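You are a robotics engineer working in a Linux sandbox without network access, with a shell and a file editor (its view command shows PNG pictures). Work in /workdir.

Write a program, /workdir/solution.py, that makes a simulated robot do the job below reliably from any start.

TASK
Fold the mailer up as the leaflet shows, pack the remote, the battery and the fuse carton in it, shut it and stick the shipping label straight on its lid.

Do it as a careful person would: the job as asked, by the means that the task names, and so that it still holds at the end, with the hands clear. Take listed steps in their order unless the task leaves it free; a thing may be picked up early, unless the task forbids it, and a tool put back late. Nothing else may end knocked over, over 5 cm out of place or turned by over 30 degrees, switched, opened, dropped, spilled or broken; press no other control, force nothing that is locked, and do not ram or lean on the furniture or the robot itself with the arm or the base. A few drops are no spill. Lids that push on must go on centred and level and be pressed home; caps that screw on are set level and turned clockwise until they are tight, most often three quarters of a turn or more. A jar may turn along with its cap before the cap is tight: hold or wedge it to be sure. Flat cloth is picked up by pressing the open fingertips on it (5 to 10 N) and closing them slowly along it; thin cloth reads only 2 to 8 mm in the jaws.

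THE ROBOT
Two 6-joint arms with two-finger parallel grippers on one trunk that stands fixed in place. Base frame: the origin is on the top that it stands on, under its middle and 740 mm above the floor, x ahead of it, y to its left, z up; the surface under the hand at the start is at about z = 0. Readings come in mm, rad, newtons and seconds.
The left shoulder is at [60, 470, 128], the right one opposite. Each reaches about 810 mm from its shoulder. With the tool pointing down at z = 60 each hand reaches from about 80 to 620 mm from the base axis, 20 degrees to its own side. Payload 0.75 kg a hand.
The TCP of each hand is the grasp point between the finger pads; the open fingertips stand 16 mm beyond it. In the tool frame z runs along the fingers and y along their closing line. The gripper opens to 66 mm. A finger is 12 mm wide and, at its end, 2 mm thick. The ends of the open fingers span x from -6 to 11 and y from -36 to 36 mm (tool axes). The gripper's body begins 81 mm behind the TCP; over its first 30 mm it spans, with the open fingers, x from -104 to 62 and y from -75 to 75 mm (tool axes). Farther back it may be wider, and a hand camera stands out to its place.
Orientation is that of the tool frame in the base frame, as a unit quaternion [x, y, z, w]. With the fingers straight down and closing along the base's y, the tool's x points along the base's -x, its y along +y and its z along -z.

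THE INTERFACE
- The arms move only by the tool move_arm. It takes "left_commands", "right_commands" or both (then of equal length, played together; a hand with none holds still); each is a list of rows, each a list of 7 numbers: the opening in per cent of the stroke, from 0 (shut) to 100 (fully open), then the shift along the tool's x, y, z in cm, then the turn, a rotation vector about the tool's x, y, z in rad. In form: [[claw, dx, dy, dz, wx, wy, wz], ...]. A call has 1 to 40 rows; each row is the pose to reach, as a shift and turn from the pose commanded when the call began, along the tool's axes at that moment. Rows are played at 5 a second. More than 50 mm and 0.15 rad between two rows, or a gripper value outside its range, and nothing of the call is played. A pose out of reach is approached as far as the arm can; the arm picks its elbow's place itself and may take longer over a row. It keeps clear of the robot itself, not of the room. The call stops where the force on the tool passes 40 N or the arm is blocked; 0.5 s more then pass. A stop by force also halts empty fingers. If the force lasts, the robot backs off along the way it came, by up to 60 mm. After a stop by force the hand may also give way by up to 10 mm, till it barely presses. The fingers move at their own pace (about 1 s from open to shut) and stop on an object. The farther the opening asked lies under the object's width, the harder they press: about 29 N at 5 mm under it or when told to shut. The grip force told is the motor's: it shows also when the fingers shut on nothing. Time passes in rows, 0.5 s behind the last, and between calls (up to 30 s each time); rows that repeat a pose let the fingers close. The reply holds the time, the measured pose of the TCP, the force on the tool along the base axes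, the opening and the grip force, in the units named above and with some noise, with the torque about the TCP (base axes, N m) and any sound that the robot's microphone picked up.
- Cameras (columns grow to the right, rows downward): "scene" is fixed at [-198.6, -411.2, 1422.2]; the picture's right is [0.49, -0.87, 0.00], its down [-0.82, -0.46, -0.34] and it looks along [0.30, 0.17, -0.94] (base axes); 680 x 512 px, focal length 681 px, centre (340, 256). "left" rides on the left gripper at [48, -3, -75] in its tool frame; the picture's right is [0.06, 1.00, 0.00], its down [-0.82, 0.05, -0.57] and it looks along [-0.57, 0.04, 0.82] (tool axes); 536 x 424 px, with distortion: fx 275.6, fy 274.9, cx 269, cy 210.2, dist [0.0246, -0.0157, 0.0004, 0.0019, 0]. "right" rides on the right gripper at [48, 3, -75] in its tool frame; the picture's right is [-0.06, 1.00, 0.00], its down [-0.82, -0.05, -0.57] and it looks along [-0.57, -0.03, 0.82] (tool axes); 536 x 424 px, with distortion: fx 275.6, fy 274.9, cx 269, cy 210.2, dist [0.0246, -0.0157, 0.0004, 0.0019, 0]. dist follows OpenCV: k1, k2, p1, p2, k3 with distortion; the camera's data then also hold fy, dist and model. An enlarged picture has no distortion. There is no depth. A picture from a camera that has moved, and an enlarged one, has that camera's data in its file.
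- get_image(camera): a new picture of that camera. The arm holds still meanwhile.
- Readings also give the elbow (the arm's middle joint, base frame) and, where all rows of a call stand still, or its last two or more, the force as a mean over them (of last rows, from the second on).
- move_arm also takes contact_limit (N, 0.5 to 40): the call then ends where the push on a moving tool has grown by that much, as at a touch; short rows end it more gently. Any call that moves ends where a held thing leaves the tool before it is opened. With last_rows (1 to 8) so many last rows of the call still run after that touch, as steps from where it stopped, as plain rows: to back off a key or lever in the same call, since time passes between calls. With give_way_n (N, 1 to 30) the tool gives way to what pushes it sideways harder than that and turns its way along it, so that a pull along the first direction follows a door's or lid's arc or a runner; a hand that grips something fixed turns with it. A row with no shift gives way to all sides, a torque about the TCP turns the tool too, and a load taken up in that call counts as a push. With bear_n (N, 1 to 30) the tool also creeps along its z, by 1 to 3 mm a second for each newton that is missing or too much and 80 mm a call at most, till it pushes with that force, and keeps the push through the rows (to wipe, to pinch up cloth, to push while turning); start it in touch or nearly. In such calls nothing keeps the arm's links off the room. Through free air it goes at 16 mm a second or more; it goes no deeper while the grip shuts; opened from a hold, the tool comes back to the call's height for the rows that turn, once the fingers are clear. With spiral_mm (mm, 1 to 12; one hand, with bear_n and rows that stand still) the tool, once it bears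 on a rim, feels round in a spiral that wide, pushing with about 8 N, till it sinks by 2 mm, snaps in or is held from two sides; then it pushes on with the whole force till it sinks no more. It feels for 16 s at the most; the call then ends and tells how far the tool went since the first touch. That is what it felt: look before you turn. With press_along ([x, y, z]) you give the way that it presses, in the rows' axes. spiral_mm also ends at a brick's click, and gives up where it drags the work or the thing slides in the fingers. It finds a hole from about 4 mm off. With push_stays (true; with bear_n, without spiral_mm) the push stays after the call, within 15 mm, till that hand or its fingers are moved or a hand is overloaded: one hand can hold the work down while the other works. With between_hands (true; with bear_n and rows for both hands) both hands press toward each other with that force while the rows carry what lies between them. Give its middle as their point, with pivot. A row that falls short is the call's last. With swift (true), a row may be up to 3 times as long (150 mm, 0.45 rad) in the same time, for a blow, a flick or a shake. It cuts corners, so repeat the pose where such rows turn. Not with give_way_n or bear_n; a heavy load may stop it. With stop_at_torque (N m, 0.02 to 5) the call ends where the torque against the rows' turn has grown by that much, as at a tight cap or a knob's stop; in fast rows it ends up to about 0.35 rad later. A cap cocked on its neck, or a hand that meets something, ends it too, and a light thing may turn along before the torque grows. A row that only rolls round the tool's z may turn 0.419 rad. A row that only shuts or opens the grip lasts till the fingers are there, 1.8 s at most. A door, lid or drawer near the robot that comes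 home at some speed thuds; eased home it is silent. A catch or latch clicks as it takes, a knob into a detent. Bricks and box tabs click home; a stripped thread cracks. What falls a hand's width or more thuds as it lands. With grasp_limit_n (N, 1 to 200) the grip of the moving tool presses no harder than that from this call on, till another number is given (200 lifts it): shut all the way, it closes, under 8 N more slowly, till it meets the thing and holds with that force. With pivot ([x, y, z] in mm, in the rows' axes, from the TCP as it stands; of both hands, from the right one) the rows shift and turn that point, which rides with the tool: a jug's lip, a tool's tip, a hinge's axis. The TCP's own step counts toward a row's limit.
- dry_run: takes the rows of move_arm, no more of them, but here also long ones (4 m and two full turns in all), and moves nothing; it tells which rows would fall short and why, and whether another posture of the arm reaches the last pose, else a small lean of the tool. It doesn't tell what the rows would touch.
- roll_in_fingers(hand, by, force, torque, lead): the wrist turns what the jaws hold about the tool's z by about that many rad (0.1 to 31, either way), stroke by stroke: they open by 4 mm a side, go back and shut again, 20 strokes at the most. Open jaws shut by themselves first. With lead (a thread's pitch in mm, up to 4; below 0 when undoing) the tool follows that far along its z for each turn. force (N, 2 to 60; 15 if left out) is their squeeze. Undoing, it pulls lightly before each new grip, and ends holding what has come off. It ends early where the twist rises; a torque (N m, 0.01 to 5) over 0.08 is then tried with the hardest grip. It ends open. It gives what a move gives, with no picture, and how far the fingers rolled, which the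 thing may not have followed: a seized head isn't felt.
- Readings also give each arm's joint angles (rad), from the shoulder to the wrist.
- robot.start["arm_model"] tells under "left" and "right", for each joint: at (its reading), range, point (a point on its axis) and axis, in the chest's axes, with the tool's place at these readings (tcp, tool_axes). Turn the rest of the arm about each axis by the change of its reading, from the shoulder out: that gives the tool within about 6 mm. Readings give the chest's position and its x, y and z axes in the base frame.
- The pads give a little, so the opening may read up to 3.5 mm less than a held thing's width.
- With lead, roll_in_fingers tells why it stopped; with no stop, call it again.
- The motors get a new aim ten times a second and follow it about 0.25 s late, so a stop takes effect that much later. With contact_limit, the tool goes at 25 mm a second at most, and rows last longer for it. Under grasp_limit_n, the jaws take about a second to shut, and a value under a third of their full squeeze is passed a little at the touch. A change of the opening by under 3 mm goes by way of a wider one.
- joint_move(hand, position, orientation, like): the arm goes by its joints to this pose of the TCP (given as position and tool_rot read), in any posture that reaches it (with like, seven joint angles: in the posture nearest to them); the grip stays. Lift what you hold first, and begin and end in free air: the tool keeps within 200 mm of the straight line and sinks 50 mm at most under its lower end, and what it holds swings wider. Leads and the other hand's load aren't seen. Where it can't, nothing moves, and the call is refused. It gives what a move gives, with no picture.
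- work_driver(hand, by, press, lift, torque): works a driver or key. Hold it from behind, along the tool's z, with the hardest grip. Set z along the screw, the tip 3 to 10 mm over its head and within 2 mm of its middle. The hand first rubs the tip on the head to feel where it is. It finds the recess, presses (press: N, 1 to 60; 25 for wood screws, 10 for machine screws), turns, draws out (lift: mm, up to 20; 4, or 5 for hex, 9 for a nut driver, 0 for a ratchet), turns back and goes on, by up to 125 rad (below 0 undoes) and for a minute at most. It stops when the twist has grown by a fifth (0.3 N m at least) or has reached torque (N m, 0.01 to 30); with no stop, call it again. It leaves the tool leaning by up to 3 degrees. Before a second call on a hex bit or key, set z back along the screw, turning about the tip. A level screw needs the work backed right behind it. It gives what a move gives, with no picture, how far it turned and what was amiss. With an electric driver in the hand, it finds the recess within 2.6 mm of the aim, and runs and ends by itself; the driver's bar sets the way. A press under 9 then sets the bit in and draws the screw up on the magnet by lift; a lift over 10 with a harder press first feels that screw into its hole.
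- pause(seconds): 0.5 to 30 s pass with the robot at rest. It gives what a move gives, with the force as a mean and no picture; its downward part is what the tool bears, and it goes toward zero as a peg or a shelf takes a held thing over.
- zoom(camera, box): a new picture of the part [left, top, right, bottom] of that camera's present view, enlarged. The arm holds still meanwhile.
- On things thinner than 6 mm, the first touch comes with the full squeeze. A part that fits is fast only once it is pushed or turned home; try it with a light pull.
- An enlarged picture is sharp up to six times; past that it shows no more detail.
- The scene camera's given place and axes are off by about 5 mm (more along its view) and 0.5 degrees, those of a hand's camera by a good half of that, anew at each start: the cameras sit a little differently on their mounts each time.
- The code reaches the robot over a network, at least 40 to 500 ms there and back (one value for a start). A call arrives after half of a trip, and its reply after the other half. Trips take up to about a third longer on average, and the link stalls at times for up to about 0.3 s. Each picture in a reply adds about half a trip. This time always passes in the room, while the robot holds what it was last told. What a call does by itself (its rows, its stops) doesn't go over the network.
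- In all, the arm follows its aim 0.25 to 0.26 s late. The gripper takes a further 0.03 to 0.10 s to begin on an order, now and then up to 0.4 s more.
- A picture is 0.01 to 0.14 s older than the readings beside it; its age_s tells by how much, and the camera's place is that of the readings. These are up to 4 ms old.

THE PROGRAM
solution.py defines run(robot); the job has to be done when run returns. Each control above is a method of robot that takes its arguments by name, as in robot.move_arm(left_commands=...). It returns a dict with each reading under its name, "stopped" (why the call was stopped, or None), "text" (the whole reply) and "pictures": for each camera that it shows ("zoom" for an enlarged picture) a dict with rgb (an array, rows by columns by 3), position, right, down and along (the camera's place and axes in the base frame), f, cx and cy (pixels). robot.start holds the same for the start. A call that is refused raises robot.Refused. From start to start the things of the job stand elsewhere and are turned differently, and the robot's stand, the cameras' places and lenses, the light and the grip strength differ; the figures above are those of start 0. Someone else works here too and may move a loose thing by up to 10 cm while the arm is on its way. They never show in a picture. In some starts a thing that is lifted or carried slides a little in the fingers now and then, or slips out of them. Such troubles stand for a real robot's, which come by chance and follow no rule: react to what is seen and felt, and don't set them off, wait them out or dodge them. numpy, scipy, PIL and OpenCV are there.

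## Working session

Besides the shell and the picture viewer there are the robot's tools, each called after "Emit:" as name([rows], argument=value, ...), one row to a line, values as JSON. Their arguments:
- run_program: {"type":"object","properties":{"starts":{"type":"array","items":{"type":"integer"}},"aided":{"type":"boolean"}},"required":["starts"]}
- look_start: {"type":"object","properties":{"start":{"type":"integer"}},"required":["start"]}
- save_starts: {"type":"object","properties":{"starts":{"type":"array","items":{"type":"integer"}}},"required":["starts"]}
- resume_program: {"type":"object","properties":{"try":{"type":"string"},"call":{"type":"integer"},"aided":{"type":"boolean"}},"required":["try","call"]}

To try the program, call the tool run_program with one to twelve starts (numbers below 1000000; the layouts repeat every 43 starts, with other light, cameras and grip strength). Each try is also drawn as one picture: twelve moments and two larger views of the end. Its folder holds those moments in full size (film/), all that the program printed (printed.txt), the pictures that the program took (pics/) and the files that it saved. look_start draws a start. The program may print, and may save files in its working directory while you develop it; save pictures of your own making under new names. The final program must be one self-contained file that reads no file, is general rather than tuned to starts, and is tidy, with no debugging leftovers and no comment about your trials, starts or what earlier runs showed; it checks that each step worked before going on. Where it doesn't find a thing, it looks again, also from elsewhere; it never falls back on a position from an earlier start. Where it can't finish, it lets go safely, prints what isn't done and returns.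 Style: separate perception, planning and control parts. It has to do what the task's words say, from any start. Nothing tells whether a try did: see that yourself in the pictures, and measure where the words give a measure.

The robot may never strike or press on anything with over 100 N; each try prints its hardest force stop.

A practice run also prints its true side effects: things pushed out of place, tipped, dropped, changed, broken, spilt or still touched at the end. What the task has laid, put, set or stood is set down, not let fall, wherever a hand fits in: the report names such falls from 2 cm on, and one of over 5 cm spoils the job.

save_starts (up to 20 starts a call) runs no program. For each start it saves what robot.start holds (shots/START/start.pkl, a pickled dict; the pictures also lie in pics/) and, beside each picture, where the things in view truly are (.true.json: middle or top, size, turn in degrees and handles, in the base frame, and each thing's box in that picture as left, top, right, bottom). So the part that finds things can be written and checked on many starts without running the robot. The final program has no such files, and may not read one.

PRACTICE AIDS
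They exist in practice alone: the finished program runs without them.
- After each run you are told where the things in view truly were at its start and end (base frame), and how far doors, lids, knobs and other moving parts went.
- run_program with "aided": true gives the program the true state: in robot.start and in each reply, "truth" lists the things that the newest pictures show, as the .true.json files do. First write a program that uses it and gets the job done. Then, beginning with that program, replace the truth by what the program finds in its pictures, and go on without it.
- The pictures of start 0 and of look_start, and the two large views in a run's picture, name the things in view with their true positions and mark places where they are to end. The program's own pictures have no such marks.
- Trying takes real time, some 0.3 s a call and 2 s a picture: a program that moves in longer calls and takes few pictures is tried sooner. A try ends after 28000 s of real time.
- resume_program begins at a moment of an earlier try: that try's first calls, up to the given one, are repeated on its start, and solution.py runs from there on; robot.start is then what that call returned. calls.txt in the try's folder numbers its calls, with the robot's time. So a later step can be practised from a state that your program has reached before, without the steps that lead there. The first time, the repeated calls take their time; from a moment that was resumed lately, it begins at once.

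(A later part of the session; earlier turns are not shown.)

```bash
cd /workdir; wc -l src/*; cat src/50_job.py
```

```text
   253 src/10_geometry.py
   335 src/20_perception.py
   212 src/25_mailer.py
   336 src/30_planning.py
   349 src/33_steps.py
   268 src/36_handling.py
   256 src/40_control.py
   464 src/50_job.py
  2473 total
# ======================================================================
# The job: look, do the next step, look whether it worked
# ======================================================================
class Job:
    TRIES = 4

    def __init__(self, robot):
        self.rig, self.tries, self.rounds = Rig(robot), Counter(), []
        self.mailer = self.label = self.fixed = self.load = self.pinch = None
        self.items, self.packed, self.views = {}, {}, []

    def count(self, *what, most=TRIES):
        self.tries[what] += 1
        if self.tries[what] > most:
            raise CannotGoOn('this kept failing: ' + ' '.join(what).replace('_', ' '))

    def persist(self, stage):
        """Does a stage. After a blocked move the hands get clear, and the stage goes on from what is seen then."""
        while True:
            with suppress(Blocked):
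                return stage()
            self.count('move the hands', most=6)
            with suppress(Blocked):
                self.get_clear()
                if self.fixed:
                    self.observe(self.mailer)

    def get_clear(self):
        with suppress(Blocked):
            if self.load:
                self.set_down(*self.load)
        self.rig.let_go()

    @property
    def room(self):
        return furnish(self.fixed, self.items, self.label)

    def go_home(self):
        station = self.station
        homes = {hand: [HOME.on_side_of(hand).placed(station)] for hand in HANDS}
        for hand in HANDS:
            if arms_meet(hand, [self.rig[hand].aim], *homes[OTHER[hand]]):
                self.rig.swing(hand, *homes[hand])
        self.rig.move(homes, FAST, 0.73, by_joints=True)

    @property
    def from_home(self):
        station = self.station
        return max(np.linalg.norm(self.rig[hand].aim.frame.p - HOME.on_side_of(hand).placed(station).frame.p) for hand in HANDS)

    @property
    def station(self):
        """The frame nearest to the mailer's in which both hands have room to stand by."""
        here = pose_of(self.mailer.frame)
        poses = np.r_[[here], STATIONS] if abs(wrap(here[2] - BEST_STATION[2])) < 0.7 else STATIONS
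        slack = self.fixed.slack({hand: [HOME.on_side_of(hand)] for hand in HANDS}, poses)
        return on_table(*poses[np.argmin(np.linalg.norm((poses - here)[:, :2], axis=1) + np.abs(poses[:, 2] - BEST_STATION[2])
                                         + 50 * np.maximum(-5 - slack, 0))])

    # ---- Looking
    def look_from(self, ways, frame):
        views = []
        for w in ways:
            self.rig.move({hand: [w.on_side_of(hand).placed(frame)] for hand in HANDS}, FAST, learn=0.4 * (w is not HOME))
            views += [self.rig.look(hand) for hand in HANDS]
        return views

    def calibrate(self, views):
        """Learns the arms' errors from views of the flat mailer, and with them its exact place."""
        rig = self.rig
        self.rounds.append([])
        for _ in range(2):
            found = [(view, locate_camera(view, self.mailer.frame)) for view in views]
            self.rounds[-1] = [(view.hand, view.q, *place) for view, place in found if place]
            models, shift = fit_arms(self.rounds, {hand: rig[hand].mount for hand in HANDS})
            self.mailer = Mailer(shift @ self.mailer.frame)
            for hand, arm in rig.arms.items():
                arm.model, arm.aim = models[hand], Way(models[hand].frame(arm.wanted), arm.aim.opening)
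            for view in views:
                view.frame = rig[view.hand].camera(view.q)
            if len(self.rounds[-1]) > 0.8 * len(views):
                break

    def survey(self):
        """Finds the mailer, the items, the label and the free table."""
        rig, middle = self.rig, on_table(*BEST_STATION)
        views, overviews = [], []
        for w in SURVEY:
            views += self.look_from([w], middle)
            if w in (SURVEY[0], SURVEY[-1]):
                overviews.append(rig.overview())
        for hand, arm in rig.arms.items():
            arm.mount = fit_mount([view for view in views if view.hand == hand], arm.mount, STROKE)
        for view in views:
            rig.hide_fingers(view)
        blank = next(filter(None, map(find_blank, overviews + [rig.scene] + views)), None)
        if blank is None:
            raise CannotGoOn('the mailer is not to be seen')
        self.mailer = Mailer(blank)
        self.calibrate(views)
        located = next(filter(None, (locate_camera(view, self.mailer.frame, 0.15) for view in overviews)), None)
        for view in overviews + [rig.scene] if located else ():
            view.frame = located[0]
        views += overviews
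        self.items = {name: self.search(name, views) for name in ITEMS}
        self.label = self.search('label', views + [rig.scene])
        self.fixed = rig.room = fixtures(clear_table(views + [rig.scene]), self.mailer, self.items, self.label)

    def search(self, name, views, near=None, not_at=()):
        """A thing's rough frame; more views from elsewhere are added till it shows."""
        for w in [None, *WIDE_SURVEY]:
            if w:
                self.go_home()
                views += self.look_from([w], on_table(*BEST_STATION)) + [self.rig.overview()]
                self.go_home()
            frame = search_thing(views, name, near, not_at)
            if frame:
                return frame
        raise CannotGoOn(f'the {name} is not to be seen')

    def close_view(self, hand, point, height, camera, opening=STROKE):
        viewpoint = best_viewpoint(with_mailer(self.room, self.mailer), hand, point, height, camera).but(opening=opening)
        if np.linalg.norm(viewpoint.frame.p - self.rig[hand].frame.p) > 200:
            self.rig.swing(hand, near_shoulder(hand, viewpoint, 220))
        self.rig.swing(hand, viewpoint)
        return self.rig.look(hand)

    def withdraw(self, hand):
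        aim = self.rig[hand].aim
        self.rig.move({hand: [aim.but(max(110 - aim.frame.p[2], 0)), near_shoulder(hand, aim, 220)]}, FAST)
        self.go_home()

    def observe(self, expected):
        """Sees from both hands where the mailer stands and how far its creases are folded."""
        before, self.mailer = self.mailer, expected
        for _ in range(3):
            if self.from_home > 30:
                self.go_home()
            self.views = [self.rig.look(hand) for hand in HANDS]
            self.mailer, doubt = fit_mailer(self.views, expected.changed(self.mailer.frame), before)
            if doubt < SURE and self.from_home < 45:
                return
            if doubt > SURE and before.angles['front'] < WALL_STILL_UP:
                self.mailer = before = before.changed(find_blank(self.rig.overview()))
        if doubt > 4 * SURE:
            raise CannotGoOn('the mailer is not to be made out')

    # ---- Items
    def find_item(self, name):
        """Looks at an item from closer and closer, till it is where it was last seen. Gives the best grip on it."""
        height, close, missed, hand = FAR_LOOK, CLOSE_LOOK, [], None
        while True:
            self.count('look at the', name, most=24)
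            last = self.items[name]
            hand, frame, *_ = best_item_grip(with_mailer(self.room, self.mailer), name, last, hand)
            seen = find_thing(self.close_view(hand, last.p, height, frame.yaw / DEG + 90), name, last.p)
            if seen:
                self.items[name] = seen = seen if np.cos(seen.yaw - frame.yaw) > 0 else seen @ HALF_TURN
                grip = best_item_grip(with_mailer(self.room, self.mailer), name, seen, hand)
                if grip[0] != hand:
                    self.withdraw(hand)
                elif height == close and np.linalg.norm(seen.p - last.p) < 15 and grip[1] is seen:
                    return grip
            elif height < FAR_LOOK:
                close += 20
            else:
                self.withdraw(hand)
                missed_before = [place for place in missed if np.linalg.norm(place - last.p) < 20]
                missed.append(last.p)
                self.items[name] = self.search(name, [self.rig.overview()], missed[0], missed_before)
            height = close if seen else FAR_LOOK

    def pick_up(self, name):
        """Grips an item and lifts it a little. Gives the hand, the item's frame on the table and the hand's lean."""
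        rig, squeeze, failed = self.rig, ITEMS[name][0] - 5, 0
        while True:
            self.count('pick up the', name, most=9)
            hand, frame, lean, slack = self.find_item(name)
            grip = item_grip(name, lean).placed(frame)
            if not rig.has_room(hand, [grip.but(35), grip]):
                slack = -np.inf
            if slack < 4 * failed and self.nudge(hand, name, slack - 12 * failed):
                continue
            rig.perform([({hand: [grip.but(35)]}, dict(speed=FAST, learn=0.4, by_joints=True)), ({hand: [grip]}, dict(speed=60, within=8)),
                         ({hand: [grip.but(0, squeeze)]}, {}), ({hand: [grip.but(32, squeeze)]}, dict(speed=100))])
            if self.holds(hand, name):
                self.load = hand, name, lean, frame
                return hand, frame, lean
            failed += 1
            if rig[hand].aim.opening == squeeze and rig[hand].width > squeeze + 1:
                rig.perform([({hand: [grip.but(2, squeeze)] + [grip.but(2)] * 3 + [grip.but(60)]}, dict(speed=100))])

    def nudge(self, looking, name, slack):
        """Pushes an item out of a tight spot, unless that is tighter still than gripping it there."""
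        options = nudges(with_mailer(self.room, self.mailer), name, self.items[name])[3 * self.tries['nudge the', name]:]
        if options[0][0] < 4 * slack:
            return False
        self.count('nudge the', name, most=6)
        self.withdraw(looking)
        _, hand, ways, pushed = next((option for option in options[:40] if self.rig.has_room(*option[1:3])), options[0])
        self.rig.perform([({hand: [near_shoulder(hand, ways[0], 220), ways[0]]}, dict(speed=FAST, by_joints=True)), ({hand: ways[1:]}, dict(speed=70))])
        self.withdraw(hand)
        self.items[name] = pushed
        return True

    def holds(self, hand, name):
        return -4.2 < self.rig[hand].width - ITEMS[name][0] < 3

    def set_down(self, hand, name, lean, place):
        grip = item_grip(name, lean).but(opening=ITEMS[name][0] - 5).placed(place)
        self.rig.move({hand: [grip.but(30)]})
        with suppress(Blocked):
            self.rig.move({hand: [grip.but(0.5)]}, speed=60)
        self.items[name], self.load = place, None
        self.rig.move({hand: [self.rig[hand].aim.but(opening=grip.opening + 20)]})
        self.withdraw(hand)

    def clear_items(self, wanted):
        """Sets aside the items that lie where these points have to go."""
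        for name in self.items:
            if self.room.only(name).gaps(wanted).min() < 14:
                hand, frame, lean = self.pick_up(name)
                place = parking_place(with_mailer(self.room, self.mailer), name, hand, frame, lean, wanted[wanted[:, 2] < 35])
                self.set_down(hand, name, lean, place)

    def in_mailer(self, *ways):
        return [[w.placed(self.mailer.frame) for w in some] for some in ways]

    def put_in(self, name, place):
        """Carries an item from the table to its place in the box. Tells whether the hand kept hold of it."""
        rig = self.rig
        hand, origin, lean = self.pick_up(name)
        way_in, down, way_out = self.in_mailer(*packing_ways(name, hand, lean, place))
        lifted = near_shoulder(hand, rig[hand].aim, 110)
        rig.move({hand: [lifted]})
        rig.swing(hand, way_in[0])
        try:
            rig.move({hand: way_in[1:]}, learn=0.3)
            return self.lower(hand, name, down, way_out)
        except Blocked:
            if not self.load:
                raise
            rig.move({hand: way_in[::-1]})
            rig.swing(hand, lifted)
            self.set_down(hand, name, lean, origin)
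            return False

    def look_into_box(self, name):
        """Looks from above for an item that has slipped. If it lies in the box, the hand stays, and is given with the item's frame."""
        rig, box = self.rig, self.mailer.frame
        hand = min(HANDS, key=lambda hand: np.linalg.norm(box.p - SHOULDER[hand]))
        way_in = [w.but(12, STROKE).placed(box) for w in packing_ways(name, hand, LEANS[0], Frame())[0]]
        rig.swing(hand, way_in[0])
        rig.move({hand: way_in[1:]}, learn=0.3)
        view = rig.look(hand)
        fallen = find_in_box([view], self.mailer, name) or find_in_box([view, *self.views], self.mailer, name)
        if not fallen:
            rig.move({hand: way_in[::-1]})
            self.go_home()
        return fallen and (hand, fallen)

    def put_right(self, name, place, hand, fallen):
        """Takes up an item that has slipped into the box, and sets it down in its place. Tells whether that worked."""
        rig, box = self.rig, self.mailer.frame
        grip, along = grip_in_box(name, fallen)
        grip, squeeze = grip.placed(box), ITEMS[name][0] - 5
        rig.perform([({hand: [grip.but(90), grip.but(30)]}, dict(learn=0.4)), ({hand: [grip]}, dict(speed=40, within=7)),
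                     ({hand: [grip.but(0, squeeze)]}, {}), ({hand: [grip.but(26, squeeze)]}, dict(speed=60))])
        return self.lower(hand, name, *self.in_mailer(*packing_ways(name, hand, LEANS[0], place @ along)[1:]))

    def lower(self, hand, name, down, way_out):
        """Sets the item down in the box if the hand still has it, and tells whether it had. The hand then leaves."""
        rig = self.rig
        if self.holds(hand, name):
            rig.move({hand: down[:1]}, speed=90, learn=0.3, within=8)
        held = self.holds(hand, name)
        if held:
            rig.move({hand: down[1:]}, speed=40)
            rig.move({hand: way_out[:1]})
        self.load = None
        rig.move({hand: way_out[1 if held else 2:]})
        return held

    def pack_item(self, name):
        """Gives the item's frame in the box. Whenever it slips from the fingers, it is taken up again from where it lies."""
        place, regrips = packing_place(name, self.packed), 0
        while True:
            fallen = self.look_into_box(name) if self.tries['pack the', name] else None
            self.count('pack the', name, most=8)
            regrips += bool(fallen)
            done = self.put_right(name, place, *fallen) if fallen else self.put_in(name, place)
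            self.observe(self.mailer)
            if done or regrips > 2:
                return find_in_box(self.views, self.mailer, name) or place

    def pack(self):
        fixed = self.room.without(*ITEMS)
        if not self.packed:
            self.slide_to(best_station(fixed, last_steps(fixed, self.mailer, self.items, self.label)), 25)
        for name in list(self.items):
            self.packed[name] = self.pack_item(name)
            del self.items[name]
        self.mailer.done.add('packed')

    # ---- Folding
    def slide_to(self, goal, within=12):
        """Moves the mailer to a pose, after the items that are in its way or in that of the coming steps."""
        stalls = 0
        while np.linalg.norm(wrap((pose_of(self.mailer.frame) - goal) / (1000, 1000, 1)) * (1000, 1000, 150)) > within:
            self.count('slide the mailer', most=20)
            mailer, flat = self.mailer, self.mailer.angles['front'] < WALL_STILL_UP
            path, end, moves = plan_slide(self.room, mailer, goal, stalls)
            if end < 1:
                return
            later = [carried(swept(choices[0]), goal[None])[0] for choices, _ in coming_steps(mailer, 9 * flat)]
            self.clear_items(np.concatenate([*carried(mailer.points(), path), *(swept(ways) for ways, _ in moves), *later]))
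            stalls += not self.rig.perform(moves)
            self.observe(mailer.changed(on_table(*path[end])))

    def set_up(self):
        """Brings the flat mailer to where both arms can work on it, and calibrates them there."""
        self.go_home()
        self.slide_to(best_station(self.room.without(*ITEMS), coming_steps(self.mailer)))
        pose = pose_of(self.station)[None]
        ways = [w for w in CLOSE_SURVEY if w is HOME or self.room.slack({hand: [w.on_side_of(hand)] for hand in HANDS}, pose)[0] > 0]
        self.calibrate(self.look_from(ways, self.station))

    def best_plan(self, pose):
        fixed = self.room.without(*ITEMS)
        return max(((fixed.slack(plan.ways(), pose[None])[0], plan) for plan in next_plans(self.mailer)), key=lambda pair: pair[0])

    def do_step(self, step):
        slack, plan = self.best_plan(pose_of(self.mailer.frame))
        if slack < 0 and step is not press_lid and self.mailer.angles['lid'] < 30:
            goal = best_station(self.room.without(*ITEMS), coming_steps(self.mailer))
            if self.best_plan(goal)[0] > slack + 5:
                self.slide_to(goal)
                slack, plan = self.best_plan(pose_of(self.mailer.frame))
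        self.count(step.__name__, plan.hand)
        was_up = self.mailer.angles['outer', SIDE[plan.hand]] > SIDE_UP
        self.clear_items(self.mailer.frame(swept(plan.ways())))
        self.rig.clicks = 0
        made = self.rig.perform(plan.moves, self.mailer.frame)
        unheard = step is roll_side and self.rig.clicks < 2
        self.observe(self.mailer.changed(None, plan.result, plan.done if made and not unheard else ()))
        if unheard and self.mailer.angles['outer', SIDE[plan.hand]] > SIDE_UP and was_up:
            self.mailer = self.mailer.changed(None, plan.result, plan.done)

    def fold(self):
        while step := next_step(self.mailer)[0]:
            self.do_step(step)

    # ---- The label
    def find_label(self):
        """Looks at the label closely. Gives the hand that did."""
        while True:
            self.count('look at the label', most=8)
            hand = min(HANDS, key=lambda hand: np.linalg.norm(self.label.p - SHOULDER[hand]))
            view = self.close_view(hand, self.label.p, 100 + 10 * self.tries['look at the label',], -90 * SIDE[hand])
            seen = find_thing(view, 'label', self.label.p)
            if seen:
                self.label = seen
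                return hand
            self.withdraw(hand)
            self.label = self.search('label', [self.rig.overview()], self.label.p)

    def peel(self):
        """Pinches the label's free end and draws it off the feeder."""
        rig, refused = self.rig, []
        while True:
            looking = self.find_label()
            for _, hand, grip, turns in label_options(self.room, self.label, self.mailer):
                near, pinch, off = ([w.placed(self.label) for w in ways] for ways in peel_label(*grip))
                if (hand, grip) not in refused and rig.has_room(hand, near + pinch + off):
                    break
            else:
                raise CannotGoOn('no hand can get at the label')
            if hand != looking:
                self.withdraw(looking)
            try:
                rig.swing(hand, near[0].but(20), near[0], learn=0.5)
                rig.move({hand: [near[1].but(30)]}, learn=0.5)
                rig.move({hand: near[1:]}, learn=0.4, within=7)
                break
            except Blocked:
                refused.append((hand, grip))
                rig.let_go()
                self.withdraw(hand)
        self.pinch = hand, grip, turns
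        rig.move({hand: pinch}, speed=35)
        if rig[hand].width > 4:  # the free end has buckled and stands crosswise between the fingers
            for opening in (rig[hand].width + 10, 0):
                rig.move({hand: [pinch[-1].but(2, opening)]})
        rig.move({hand: off}, speed=40)
        rig.move({hand: [off[-1].but(50)]})

    def label_slip(self, hand, grip):
        """Shows the hand to the other's camera. Gives how the label has slipped in the fingers, or None if it isn't seen."""
        rig, box = self.rig, self.mailer.frame
        shown, expected = show_label(hand, *grip[1:])
        rig.swing(hand, shown.but(20).placed(box), shown.placed(box))
        rig.swing(OTHER[hand], HOME.on_side_of(OTHER[hand]).placed(self.station))
        expected, pinch, view = rig[hand].frame @ shown.frame.inverse() @ expected, label_pinch(grip[1]), rig.look(OTHER[hand])
        turned = (expected @ pinch @ on_table(0, 0, by * DEG) @ pinch.inverse() for by in sorted(range(-75, 76, 15), key=abs))
        seen = next(filter(None, (SLABS['label'].fit(view, frame, (12, 6, 3)) for frame in turned)), None)
        return seen and seen.inverse() @ expected

    def label_on_feeder(self, hand):
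        """Whether the label was left behind. The fingers stay shut meanwhile, in case they hold it after all."""
        view = self.close_view(hand, self.label.p, 160, -90 * SIDE[hand], opening=0)
        self.rig.swing(hand, near_shoulder(hand, self.rig[hand].aim, 220))
        found = SLABS['label'].fit(view, self.label, (14, 7, 4))
        return found and abs(wrap(found.yaw - self.label.yaw)) < 6 * DEG

    def label_on_lid(self):
        """The label's frame on the lid, as seen from where it should be, or None."""
        target = self.mailer.frame @ label_place(self.mailer.angles)
        found = next(filter(None, (SLABS['label'].fit(view, target, (14, 7, 3)) for view in self.views)), None)
        return found and target.inverse() @ found

    def stick(self):
        """Lays the label on the lid; again and lower, if it clings to the finger."""
        laid = 0
        while not self.label_on_lid():
            if not self.pinch:
                self.peel()
            hand, grip, turns = self.pinch
            slip = self.label_slip(hand, grip)
            if not slip and laid:
                break
            if not slip and self.label_on_feeder(hand):
                self.pinch = None
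                self.go_home()
                continue
            self.count('lay the label')
            box = self.mailer.frame.shifted(-1.5 * laid * UP)
            plan = max((label_plan(self.mailer, hand, grip, some, slip or Frame()) for some in (turns, 1 - turns)),
                       key=lambda plan: min(laying_slack(self.room, plan, pose_of(box)[None]), -5))
            self.rig.swing(hand, plan.ways()[hand][0].but(30).placed(box))
            laid += self.rig.perform(plan.moves, box)
            self.observe(self.mailer)
        self.go_home()
        self.mailer.done.add('label laid')

    def inspect(self):
        label = self.label_on_lid()
        if not label or abs(label.yaw) > 5 * DEG:
            raise CannotGoOn('the label is not seen to lie straight on the lid')


def run(robot):
    job = Job(robot)
    stages = [(job.survey, 'finding the things'), (job.set_up, 'placing the mailer'), (job.fold, 'folding the mailer'),
              (job.pack, 'packing the items'), (job.fold, 'shutting the lid'), (job.stick, 'sticking the label on'),
              (job.fold, 'pressing the label down'), (job.inspect, 'checking the parcel')]
    for i, (stage, _) in enumerate(stages):
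        try:
            job.persist(stage)
        except (CannotGoOn, robot.Refused) as reason:
            print(f'Stopped: {reason}. Not done: {", ".join(name for _, name in stages[i:])}.')
            job.get_clear()
            return
```

```bash
cd /workdir; cat src/33_steps.py
```

```text
# ---- The folds. Card springs back by nearly half, so each crease is taken far past its final angle and held there.
OUTER, RIM, INNER, WING = ('outer', 1), ('rim', 1), ('inner', 1), ('wing', 1)
LATCHED = {OUTER: 90, RIM: 87, INNER: 93, ('front ear', 1): 90, ('back ear', 1): 90}
# The least angles at which a fold counts as made.
WALL_UP, WALL_STILL_UP, EAR_IN, SIDE_UP, WING_IN, TUCK_BENT, TUCK_IN = 68, 56, 70, 78, 82, 48, 76
# Slopes of the lid, from lying flat behind the box.
LID_BACK, LID_DOWN, LID_LEVEL, LID_SHUT = 80, 146, 170, 177
BACKWARD = (0, -1)


def touch(panel, point, angles, force=(0, 0, 0), **hand):
    """The way to a point of a panel, with a push; both are given as for the panel lying flat."""
    frame = panel_frame(panel, angles)
    return way(frame(point), push=frame.R @ force, **hand)


def wall_grip(angle, u):
    return touch('front', (u, -109, CARD / 2), {'front': angle}, lean=(8, 0))


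def raise_front(plan, angles):
    """Pins the floor, pries the front wall's edge off the table by friction, then gets under it and folds it over."""
    pin, edge = way((-45, 43, 2.5), (30, 32), -90), vec(45, -129.5, 0)
    pry = dict(lean=(0, -10), opening=STROKE, finger=BACKWARD)

    def under(angle, force=0, opening=STROKE, out=56):
        return touch('front', (45, -59 - out, 0), {'front': angle}, UP * force, lean=(0, -22), opening=opening, finger=BACKWARD)

    plan.go([way((45, -138, 100), **pry)], [way((110, 20, 110), (20, 22), -90), pin.but(45)], speed=FAST)
    plan.hold(pin, 27)
    if angles['front'] < 14:
        plan.go([way(edge + (0, -6, z), **pry) for z in (20, 10)], learn=0.4)
        plan.go([way(edge + (0, v, 0), push=(0, force, -5), **pry) for v, force in ((-6, 0), (0, 0), (1, 18))], brace=0.4, speed=30)
        plan.go([touch('front', edge + (0, 1, 0.2), {'front': a}, (0, 18, 4.5 * min(1, a / 12)), **pry)
                 for a in (1.4, 5, *np.linspace(10, 55, 6))], brace=0.4, speed=50)
        plan.go([touch('front', edge - (0, 14, 0), {'front': 55}, **pry)], brace=0.4, speed=80)
    start, plan.pin = max(angles['front'] - 18, 6), pin.but(push=-22 * UP)
    plan.go([under(start - 2.5, out=79).but(up) for up in (50, 0)], brace=0.5)
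    rising = [under(a, min(5.5, a / 10), np.interp(a, (60, 100), (66, 36))) for a in np.linspace(25, 140, 7) if a > start]
    plan.go([under(start), *rising, under(149, 6.5, 34)], brace=0.5, speed=80, wait=6)
    plan.go([under(a, 0, 40) for a in (128, 110, 93, 75)], brace=0.5)
    plan.expect({'front': 84})
    plan.done.add(('raised', 'front'))
    plan.leave([plan.worker.but(50)], [pin, pin.but(95), way((130, 20, 150), (20, 22), -90)])


def raise_back(plan, angles):
    """Breaks the back crease by lifting the floor at the front wall, then folds wall and lid over by a wing."""
    pin, side_pin = way((60, 100, 2.5), (30, 5), -90), way((222, 10, 2.5), (22, 0), 0, STROKE)
    hook = dict(lean=(22, 18), camera=-20, opening=STROKE, finger=(0.34, 0.94))

    def grip(lift, opening, out=48):
        hinge = Frame((0, 59, CARD / 2), rot_x(-lift * DEG))
        point = hinge(panel_frame('front', angles)((45, -59 - out, CARD / 2)) - hinge.p)
        return way(point, (8, angles['front'] - 90 + lift), 0, opening, push=UP * min(lift / 6, 2.3))

    def under(angle, force=0):
        return touch(WING, (100, 215, 0), {'back': angle}, UP * force, **hook)

    if angles['back'] < 12:
        plan.go([grip(0, 40, 110), grip(0, 40)], [pin.but(110), pin.but(25)], speed=FAST)
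        plan.hold(pin, 20)
        plan.go([grip(0, 0)])
        plan.go([grip(a, 0) for a in (10, 20, 32, 45)], speed=80, wait=1.5)
        plan.go([grip(30, 0), grip(20, 0).but()])
        plan.go(helper=[pin, pin.but(4), pin.but(40), side_pin.but(70)])
        plan.go([grip(10, 0).but(), grip(0, 0)], speed=60)
        plan.hold(side_pin, 25)
        plan.go([grip(0, 40)])
        plan.go([grip(0, 40, 100)])
    else:
        plan.go(helper=[side_pin.but(100)], speed=FAST)
        plan.hold(side_pin, 25)
        plan.go([way((200, 200, 130), **hook)])
    start = max(angles['back'] - 12, 8)
    plan.go([way((125, 215, 115), **hook), way((110, 246, 95), **hook), way((110, 246, 15), **hook)])
    plan.go([under(start)] + [under(a, min(2, a / 25)) for a in np.linspace(start + 17, 151, 10)], brace=0.5, speed=120, wait=6)
    plan.go([under(a) for a in (135, 115, 95, 75)], brace=0.5)
    plan.expect({'back': 82})
    plan.done.add(('raised', 'back'))
    plan.leave([way((195, 105, 190), **hook)], [side_pin, side_pin.but(30)])


def fold_ears(plan, angles):
    """Pins the floor, with the hand keeping the lid back, and pushes this side's ears in with shut fingers."""
    pin, aside = way((40, 25, 2.5), (10, 10), 90), way((190, -20, 130), (22, -5), 60)
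    over, low = way((45, -15, 100), (10, -5), 90), way((40, -8, 25), (10, 0), 90)
    between = way((185, -10, 110), (30, 0), 10)
    plan.go([between] * 3, [aside, over, low], speed=FAST)
    plan.hold(pin, 25)
    for wall, end, postures in (('back', 1, ((40, 30, 28), (0, -7, -8), (20, 37, 40))),
                                ('front', -1, ((0, 19, 27), (-25, -16, -2), (0, 50, 42)))):
        ear = wall + ' ear', 1

        def behind(angle, out=None, height=20 + 4 * end, force=0):
            point = (95 + (out or np.interp(angle, (0, 60), (50, 43))), end * (59 + height), -4)
            *lean, camera = (np.interp(angle, (0, 50, 90), some) for some in postures)
            slope = 64 if wall == 'back' else np.interp(angle, (0, 20, 90, 120), (angles[wall], 82, 80, 68))
            return touch(ear, point, {ear: angle, wall: slope}, UP * force, lean=lean, camera=camera)

        if angles[ear] < EAR_IN:
            start = min(angles[ear], 40) - 28
            plan.go([behind(start + 50, 80, 88), behind(start, 72, 88), behind(start, 58, 70), behind(start, 54)], learn=0.3)
            plan.go([behind(a, force=2.3 * (a > 10)) for a in np.linspace(start + 28, 142, 9)], brace=0.5, speed=70, wait=3)
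            plan.go([behind(a) for a in (125, 106, 86, 65)] + [behind(50, 65, 40), behind(40, 75, 88)], brace=0.5, speed=100)
            plan.expect({ear: 85, wall: min(angles[wall], 70)})
    plan.done.add(('ears', plan.hand))
    plan.leave([between] * 4, [pin, low, over, aside])


def under_side(outer, curl, u, force=0, v=0):
    return touch(INNER, (u, v, 0), {OUTER: outer, RIM: curl / 2, INNER: curl / 2}, UP * force,
                 lean=(22, -8 * min(1, outer / 45)), camera=90, opening=STROKE, finger=(1, 0))


def break_side(plan, angles):
    """The helper lifts the mailer by its front wall, so that the worker gets under the side and bends it up."""
    def grip(up, opening, force=0):
        return wall_grip(88, 26).but(up, opening, -UP * force)

    found = wall_grip(angles['front'], 26)
    plan.go([way((256, -25, z), (20, 0), 90, STROKE, (1, 0)) for z in (130, 70, 8)],
            [BESIDE, found.but(50, 40), found.but(0, 40)], speed=FAST)
    for helper, speed in ((grip(0, 25), 160), (grip(0, 0), 160), (grip(30, 0), 60)):
        plan.go(helper=[helper], speed=speed)
    plan.go([under_side(4, 0, 238, v=-25)], speed=60)
    plan.go([under_side(a, 5, u, force, -25) for a, u, force in ((15, 234, 1), (30, 230, 1.5), (45, 228, 1.5), (60, 228, 1.5))],
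            [grip(15, 0), grip(0, 0, 6), grip(0, 0, 7)], speed=70, wait=0.5)
    plan.go([under_side(40, 0, 228), under_side(16, 0, 234), under_side(14, 0, 262)], [grip(0, 0)])
    plan.go(helper=[grip(0, 30)])
    plan.expect({OUTER: 24, 'front': 84})
    plan.leave([plan.worker.but(60)], [grip(50, 30), BESIDE])


def pull_upright(plan, role, wall, start):
    """One hand pinches a wall's ear and draws it down, so that the wall stands square. Gives the ways to let go."""
    ear, end = (wall + ' ear', 1), 1 if wall == 'back' else -1

    def grip(angle, opening, turned=87):
        return touch(ear, (138, end * 89, CARD / 2), {wall: angle, ear: turned},
                     lean=(1, -15 + end * (83 - angle)), camera=90 + end * (90 - turned), opening=opening)

    plan.go(**{role: [grip(max(start, 80), 34, 82).but(62), grip(start, 34, 82)]})
    plan.go(**{role: [grip(start, 0, 82)]})
    plan.go(**{role: [grip((start + 90) / 2, 0), grip(90.5, 0).but(push=-3 * UP)]}, speed=40)
    return [grip(90, 12), grip(90, 26), grip(88, 26), grip(85, 26).but(62)]


def astride(finger, u, z, lean, opening, inward=0, down=4):
    """A way with the fingers closing across a side wall, given by the outer tip (1), the inner (-1) or their middle."""
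    return way((u, -2, z), (lean, -9), 88, opening, (finger, 0), (-inward, 0, -down))


OFF_SIDE = way((190, -20, 130), (15, -10), 80)


def raise_side(plan, angles):
    """Pins the floor, raises this side and bends its inner wall over the ears, to end astride the outer wall."""
    pin, outer, curl = way((50, -5, 2.5), (8, -5), 90), angles[OUTER], angles[RIM] + angles[INNER]
    if curl > 62:
        rise = [touch(OUTER, (163, -2, -7), {OUTER: a}, lean=np.interp(a, (40, 80), (34, 20)) * vec(1, 0), camera=88,
                      opening=STROKE, finger=(1, 0)) for a in np.linspace(outer - 5, 78, 4)]
        entry = [Way(rise[0].frame.shifted(by), STROKE) for by in ((45, 0, 95), (25, 0, 35), (0, 0, 0))]
    else:
        entry = [under_side(outer - 10, curl - 6, u) for u in (262, 234)]
        entry.insert(0, entry[0].but(max(130 - entry[0].frame.p[2], 0)))
        rise = [under_side(a, curl + 5, u, 1.4) for a, u in ((30, 229), (45, 224), (60, 220), (75, 218)) if a > outer]
        rise += [astride(1, *spot) for spot in ((98, 119, 22, 40, 2, 0), (79, 114, 22, 34, 3, 1), (63, 104, 22, 34, 3, 3),
                                                (55, 89, 22, 30, 2), (54, 80, 22, 30, 1))[int(max(curl, 0) / 20):]]
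        # The inner finger takes over from the outer one, near enough to the crease for that to reach round the wall.
        rise += [astride(1, 54, 80, 21, opening, 1) for opening in (20, 10, 2)] + [astride(-1, 51, 84, 10, 2, 1)]
        rise += [astride(-1, 51, 93, 6, opening, 1, 3) for opening in (2, 9, 18, 28, 38, 48, 58, 66)]
    plan.go([OFF_SIDE.but(opening=34)], [OFF_SIDE, pin.but(98)], speed=FAST)
    plan.hold(pin, 25)
    for wall in ('front', 'back'):
        if angles[wall] < 77 and curl <= 62:
            plan.go(pull_upright(plan, 'worker', wall, angles[wall]))
    plan.go(entry[:2], speed=FAST)
    plan.go(entry[2:] + rise, brace=0.5, speed=85)
    plan.go([astride(-1, 52, 80, 20, 66), astride(-1, 50, 78, 19, 56)], brace=0.5, speed=60, within=12)
    plan.go(helper=[pin, pin.but(6), way((70, -8, 90), (8, -8), 90)] + [OFF_SIDE] * int(angles['outer', -1] > SIDE_UP))


def latch_side(plan):
    """Pinches the double wall and rocks it, bearing down, till the tabs click in; then presses the rim home."""
    plan.go([astride(0, 95, 27, 4, 0)])
    plan.go([astride(0, 95, 27, 4, 0, down=force) for force in (14, 24)])
    plan.go([astride(0, 95, 27, -12, 0, down=24)], turn=0.3, till_clicks=2)
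    for z in (25, 23, 21):
        plan.go([astride(0, 95, z, lean, 0, down=24) for lean in (7, -12)], turn=0.4, till_clicks=2)
    plan.go([astride(0, 95, 25, -5, 18, down=0)])
    plan.go([astride(0, 95, z, 2, 30, down=0) for z in (25, 92)])
    rim = way((93, -18, 74), (11, -6))
    plan.go([rim.but(14)], learn=0.3)
    plan.go([rim.but(1), rim.but(push=-UP * 15), rim.but(push=-UP * 27)], speed=40, wait=0.4)
    plan.go([rim.but(1), rim.but(30)])


def roll_side(plan, angles):
    """Rolls this side over the ears and latches it. The ears fit under the rim only while their walls stand square."""
    way_out = []
    if angles[OUTER] > SIDE_UP:
        plan.go([OFF_SIDE.but(opening=44)] + [astride(0, 88, z, 4, 44, down=0) for z in (100, 27)], learn=0.3)
    else:
        raise_side(plan, angles)
        if angles['outer', -1] <= SIDE_UP:
            steadier, weaker = ('front', 'back') if angles['front'] > angles['back'] - 3 else ('back', 'front')
            plan.go(helper=pull_upright(plan, 'helper', steadier, np.clip(angles[steadier], 78, 85)))
            way_out = pull_upright(plan, 'helper', weaker, 78) + [OFF_SIDE]
        plan.go([astride(-1, *spot) for spot in ((50, 70, 18, 52), (52, 62, 13, 48), (54, 54, 8, 45), (57, 46, 4, 42), (59, 36, 2, 40))], speed=50)
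    plan.go([astride(-1, *spot) for spot in ((65, 29, 2, 34), (73, 26, 2, 26), (81, 26, 3, 18), (88, 27, 4, 12))], speed=50)
    latch_side(plan)
    plan.expect({**LATCHED, 'front': 86, 'back': 85})
    plan.done.add(('latched', plan.hand))
    plan.leave(helper=way_out)


def hold_box(plan, worker, force=26):
    """The helper pins the box, by the floor or once packed by a rim, while the worker comes near. Gives its way back."""
    if 'packed' in plan.done:
        pin = way((93, -10, 73), (47, 9), -90, push=(-4, 0, 0))
        near = [way((200, -20, 140), (25, 8), -90), way((125, -10, 97), (47, 9), -90)]
    else:
        pin = way((5, -13, 2.5), (2, -8), 90)
        near = [way((190, -65, 130), (15, -8), 90), way((15, -65, 100), (2, -8), 90), pin.but(92)]
    plan.go(worker, near, speed=FAST)
    plan.hold(pin, force)
    return [pin.but(), pin.but(15), *near[::-1]]


def fold_wing(plan, angles):
    """Pushes this side's wing in with one finger and pinches it against the lid."""
    def behind(angle, opening=STROKE, out=47, force=0):
        give = np.interp(angle, (60, 115), (1, 0)) * (force > 0)  # back wall and lid bend forward under the push
        bent = {'back': angles['back'] + (91 - angles['back']) * give, 'lid': angles['lid'] + 12 * give, WING: angle}
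        return touch(WING, (87.2 + out, np.interp(angle, (60, 115), (184, 194)), 0), bent, UP * force,
                     lean=(55, 8), opening=opening, finger=BACKWARD)

    start, between = angles[WING], way((220, 10, 150), (25, 8), 0, STROKE)
    way_back = hold_box(plan, [between, behind(min(start + 30, 45), out=110)])
    plan.go([behind(start - 25, out=90), behind(start - 25, out=54)], learn=0.3)
    plan.go([behind(a, force=3.5 * (a > start)) for a in np.linspace(start, 115, 7)], brace=0.5, speed=70)
    plan.go([behind(a, 48 * np.sin(a * DEG) + 5 + (160 - a) * 0.3) for a in np.linspace(125, 160, 5)], speed=50, wait=1.5)
    plan.go([behind(140, 50), behind(120), behind(100), behind(80), behind(60, out=70), behind(40, out=110)], brace=0.5, speed=110)
    plan.expect({WING: 91})
    plan.leave([between], way_back)


def lean_lid(plan, angles):
    """Bends the lid back, so that its wings leave the way into the box free."""
    def on_flap(slope, force=0, u=55):
        return touch('tuck', (u, 268, CARD + 1), {'back': 84, 'lid': slope - 84}, -UP * force, lean=(20, -14))

    start = angles['back'] + angles['lid']
    way_back = hold_box(plan, [on_flap(start + 10, u=u).but(up) for u, up in ((150, 25), (150, 25), (55, 8))])
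    plan.go([on_flap(slope, 2) for slope in np.linspace(start, 40, 5)], brace=0.5, speed=100, wait=1)
    plan.go([on_flap(slope) for slope in (55, 70, 86)], brace=0.5)
    plan.expect({'back': 86, 'lid': -16})
    plan.leave([on_flap(86, u=150).but(25)], way_back)


def on_tuck(rise, tuck, out, lean, force=0, back=90, u=-45):
    """The way to the tuck flap's outer face, for the lid standing `rise` degrees above level."""
    return touch('tuck', (u, 244.5 + out, -1), {'back': back, 'lid': 180 - back - rise, 'tuck': tuck}, UP * force, lean=lean)


def crease_lid(plan, angles):
    """Lays the lid down and bends the tuck flap over the front wall and then on by its edge."""
    def on_edge(rise, tuck, lean, ahead=0):
        edge = panel_frame('tuck', {'back': 90, 'lid': 90 - rise, 'tuck': tuck})((-45, 309.3, 0))
        return way(edge - (0, 22 * np.tan((27 + lean) * DEG) + 1.5 + ahead, 22), (32, lean), push=vec(0, 3.5, -1) * (not ahead))

    start, bent = 180 - angles['back'] - angles['lid'], angles['tuck']
    behind = [on_tuck(start + 9, bent, 50, (38, 12), 0, angles['back'], u) for u in (140, 15)]
    way_back = hold_box(plan, [way((220, 80, 220), (25, 10)), *behind])
    plan.go([on_tuck(rise, bent, np.interp(rise, (0, 90), (42, 50)), (32 + rise / 15, rise / 4 - 10), 2, u=min(rise * 0.66 - 45, 15))
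             for rise in (110, 100, 90, 80, 70, 60, 48, 36, 24, 12, 2) if rise < start + 5], brace=1, speed=80)
    plan.go([on_tuck(rise, max(tuck, bent), 48, (32, -12), 6) for rise, tuck in ((2, 20), (3, 40), (5, 60))], brace=1, speed=50, wait=1.5)
    plan.go([on_tuck(rise, tuck, 48, (32, -5)) for rise, tuck in ((4, 35), (15, 25), (30, 22), (42, 20))], brace=1, speed=120)
    plan.go([on_edge(50, 20, 0, 25), on_edge(34, 28, 8, 20)], brace=1, speed=120)
    plan.go([on_edge(*stage) for stage in ((34, 34, 8), (38, 55, 5), (44, 75, 0), (50, 95, -5), (56, 114, -8))], brace=1, speed=45, wait=1.5)
    plan.go([on_edge(52, 90, -8, 1), on_edge(47, 66, -8, 1), on_edge(47, 60, -10, 20)], brace=1, speed=100)
    plan.expect({'lid': 45, 'tuck': 61})
    plan.leave([way((130, -115, 160), (25, -8))], way_back)


def tuck_in(plan, angles):
    """Folds the tuck flap under and draws it down behind the front wall. Only friction steers the lid, so this goes briskly."""
    def at(v, z, lean, force=0, u=-58):  # close to the pin, or the box would turn
        return way((u, v, z), (30, lean), push=vec(0, 0.93, -0.37) * force)

    way_back = hold_box(plan, [at(-47, 184, -14, u=120), at(-47, 184, -14)], 30)
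    plan.go([at(*stage) for stage in ((-59, 159, -15), (-72, 136, -16, 1), (-57, 121, -18, 3), (-43, 107, -20, 4), (-43, 106, -20, 4),
                                      (-45, 90, -22, 4.5), (-48, 74, -24, 4.5), (-51, 69, -24, 3))], brace=0.7)
    plan.go([at(-61, 82, -22), way((-30, -95, 110), (20, -15))], brace=0.7)
    plan.expect({'lid': 76, 'tuck': 98})
    plan.leave([way((120, -95, 170), (15, -10))], way_back)


def press_lid(plan, angles):
    """Pushes the lid home."""
    def on_lid(rise, force=0):
        return touch('lid', (0, 229.5, -1), {'back': 86, 'lid': 94 - rise}, UP * force, lean=(15, 0))

    start = 180 - angles['back'] - angles['lid']
    way_back = hold_box(plan, [on_lid(start + 12).but(20), on_lid(start + 8)], 20)
    plan.go([on_lid(rise) for rise in np.linspace(start, 3, 3)], speed=60)
    plan.go([on_lid(-1, 10)], wait=2)
    plan.expect({'lid': 181 - angles['back'], 'tuck': 84})
    plan.leave([on_lid(0), on_lid(0).but(50)], way_back)


def next_step(mailer):
    """The leaflet's first step that is still to do and the hands that may do it; None when it is time to pack or to label."""
    angles = mailer.angles
    open_sides = [hand for hand in HANDS if ('latched', hand) not in mailer.done]
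    for wall, step in (('front', raise_front), ('back', raise_back)):
        ears_out = max(angles[wall + ' ear', s] for s in (1, -1)) < 30
        if len(open_sides) == 2 and ears_out and (angles[wall] < WALL_UP or ('raised', wall) not in mailer.done):
            return step, HANDS
    for hand in open_sides:
        least = EAR_IN - 12 * (('ears', hand) in mailer.done)
        if min(angles[ear, SIDE[hand]] for ear in ('front ear', 'back ear')) < least and angles['outer', SIDE[hand]] < 14:
            return fold_ears, [hand]
    if open_sides:
        raised = [hand for hand in open_sides if angles['outer', SIDE[hand]] >= 14]
        return (roll_side, raised) if raised else (break_side, open_sides)
    for hand in HANDS:
        if angles['wing', SIDE[hand]] < WING_IN and angles['lid'] < 30:
            return fold_wing, [hand]
    slope = angles['back'] + angles['lid']
    if 'packed' not in mailer.done:
        return (lean_lid, HANDS) if slope > LID_BACK else (None, ())
    # A lid that stays level hides its flap, and would spring up if that were not in.
    if slope < LID_DOWN or (slope < LID_LEVEL and angles['tuck'] < TUCK_IN):
        return (tuck_in if angles['tuck'] > TUCK_BENT else crease_lid), HANDS
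    if slope < LID_SHUT:
        return press_lid, HANDS
    return (press_label, HANDS) if 'label laid' in mailer.done and 'label pressed' not in mailer.done else (None, ())


def next_plans(mailer):
    step, hands = next_step(mailer)
    plans = [Plan(hand, mailer.done) for hand in hands]
    for plan in plans:
        step(plan, as_seen_by(plan.hand, mailer.angles))
    return plans
```

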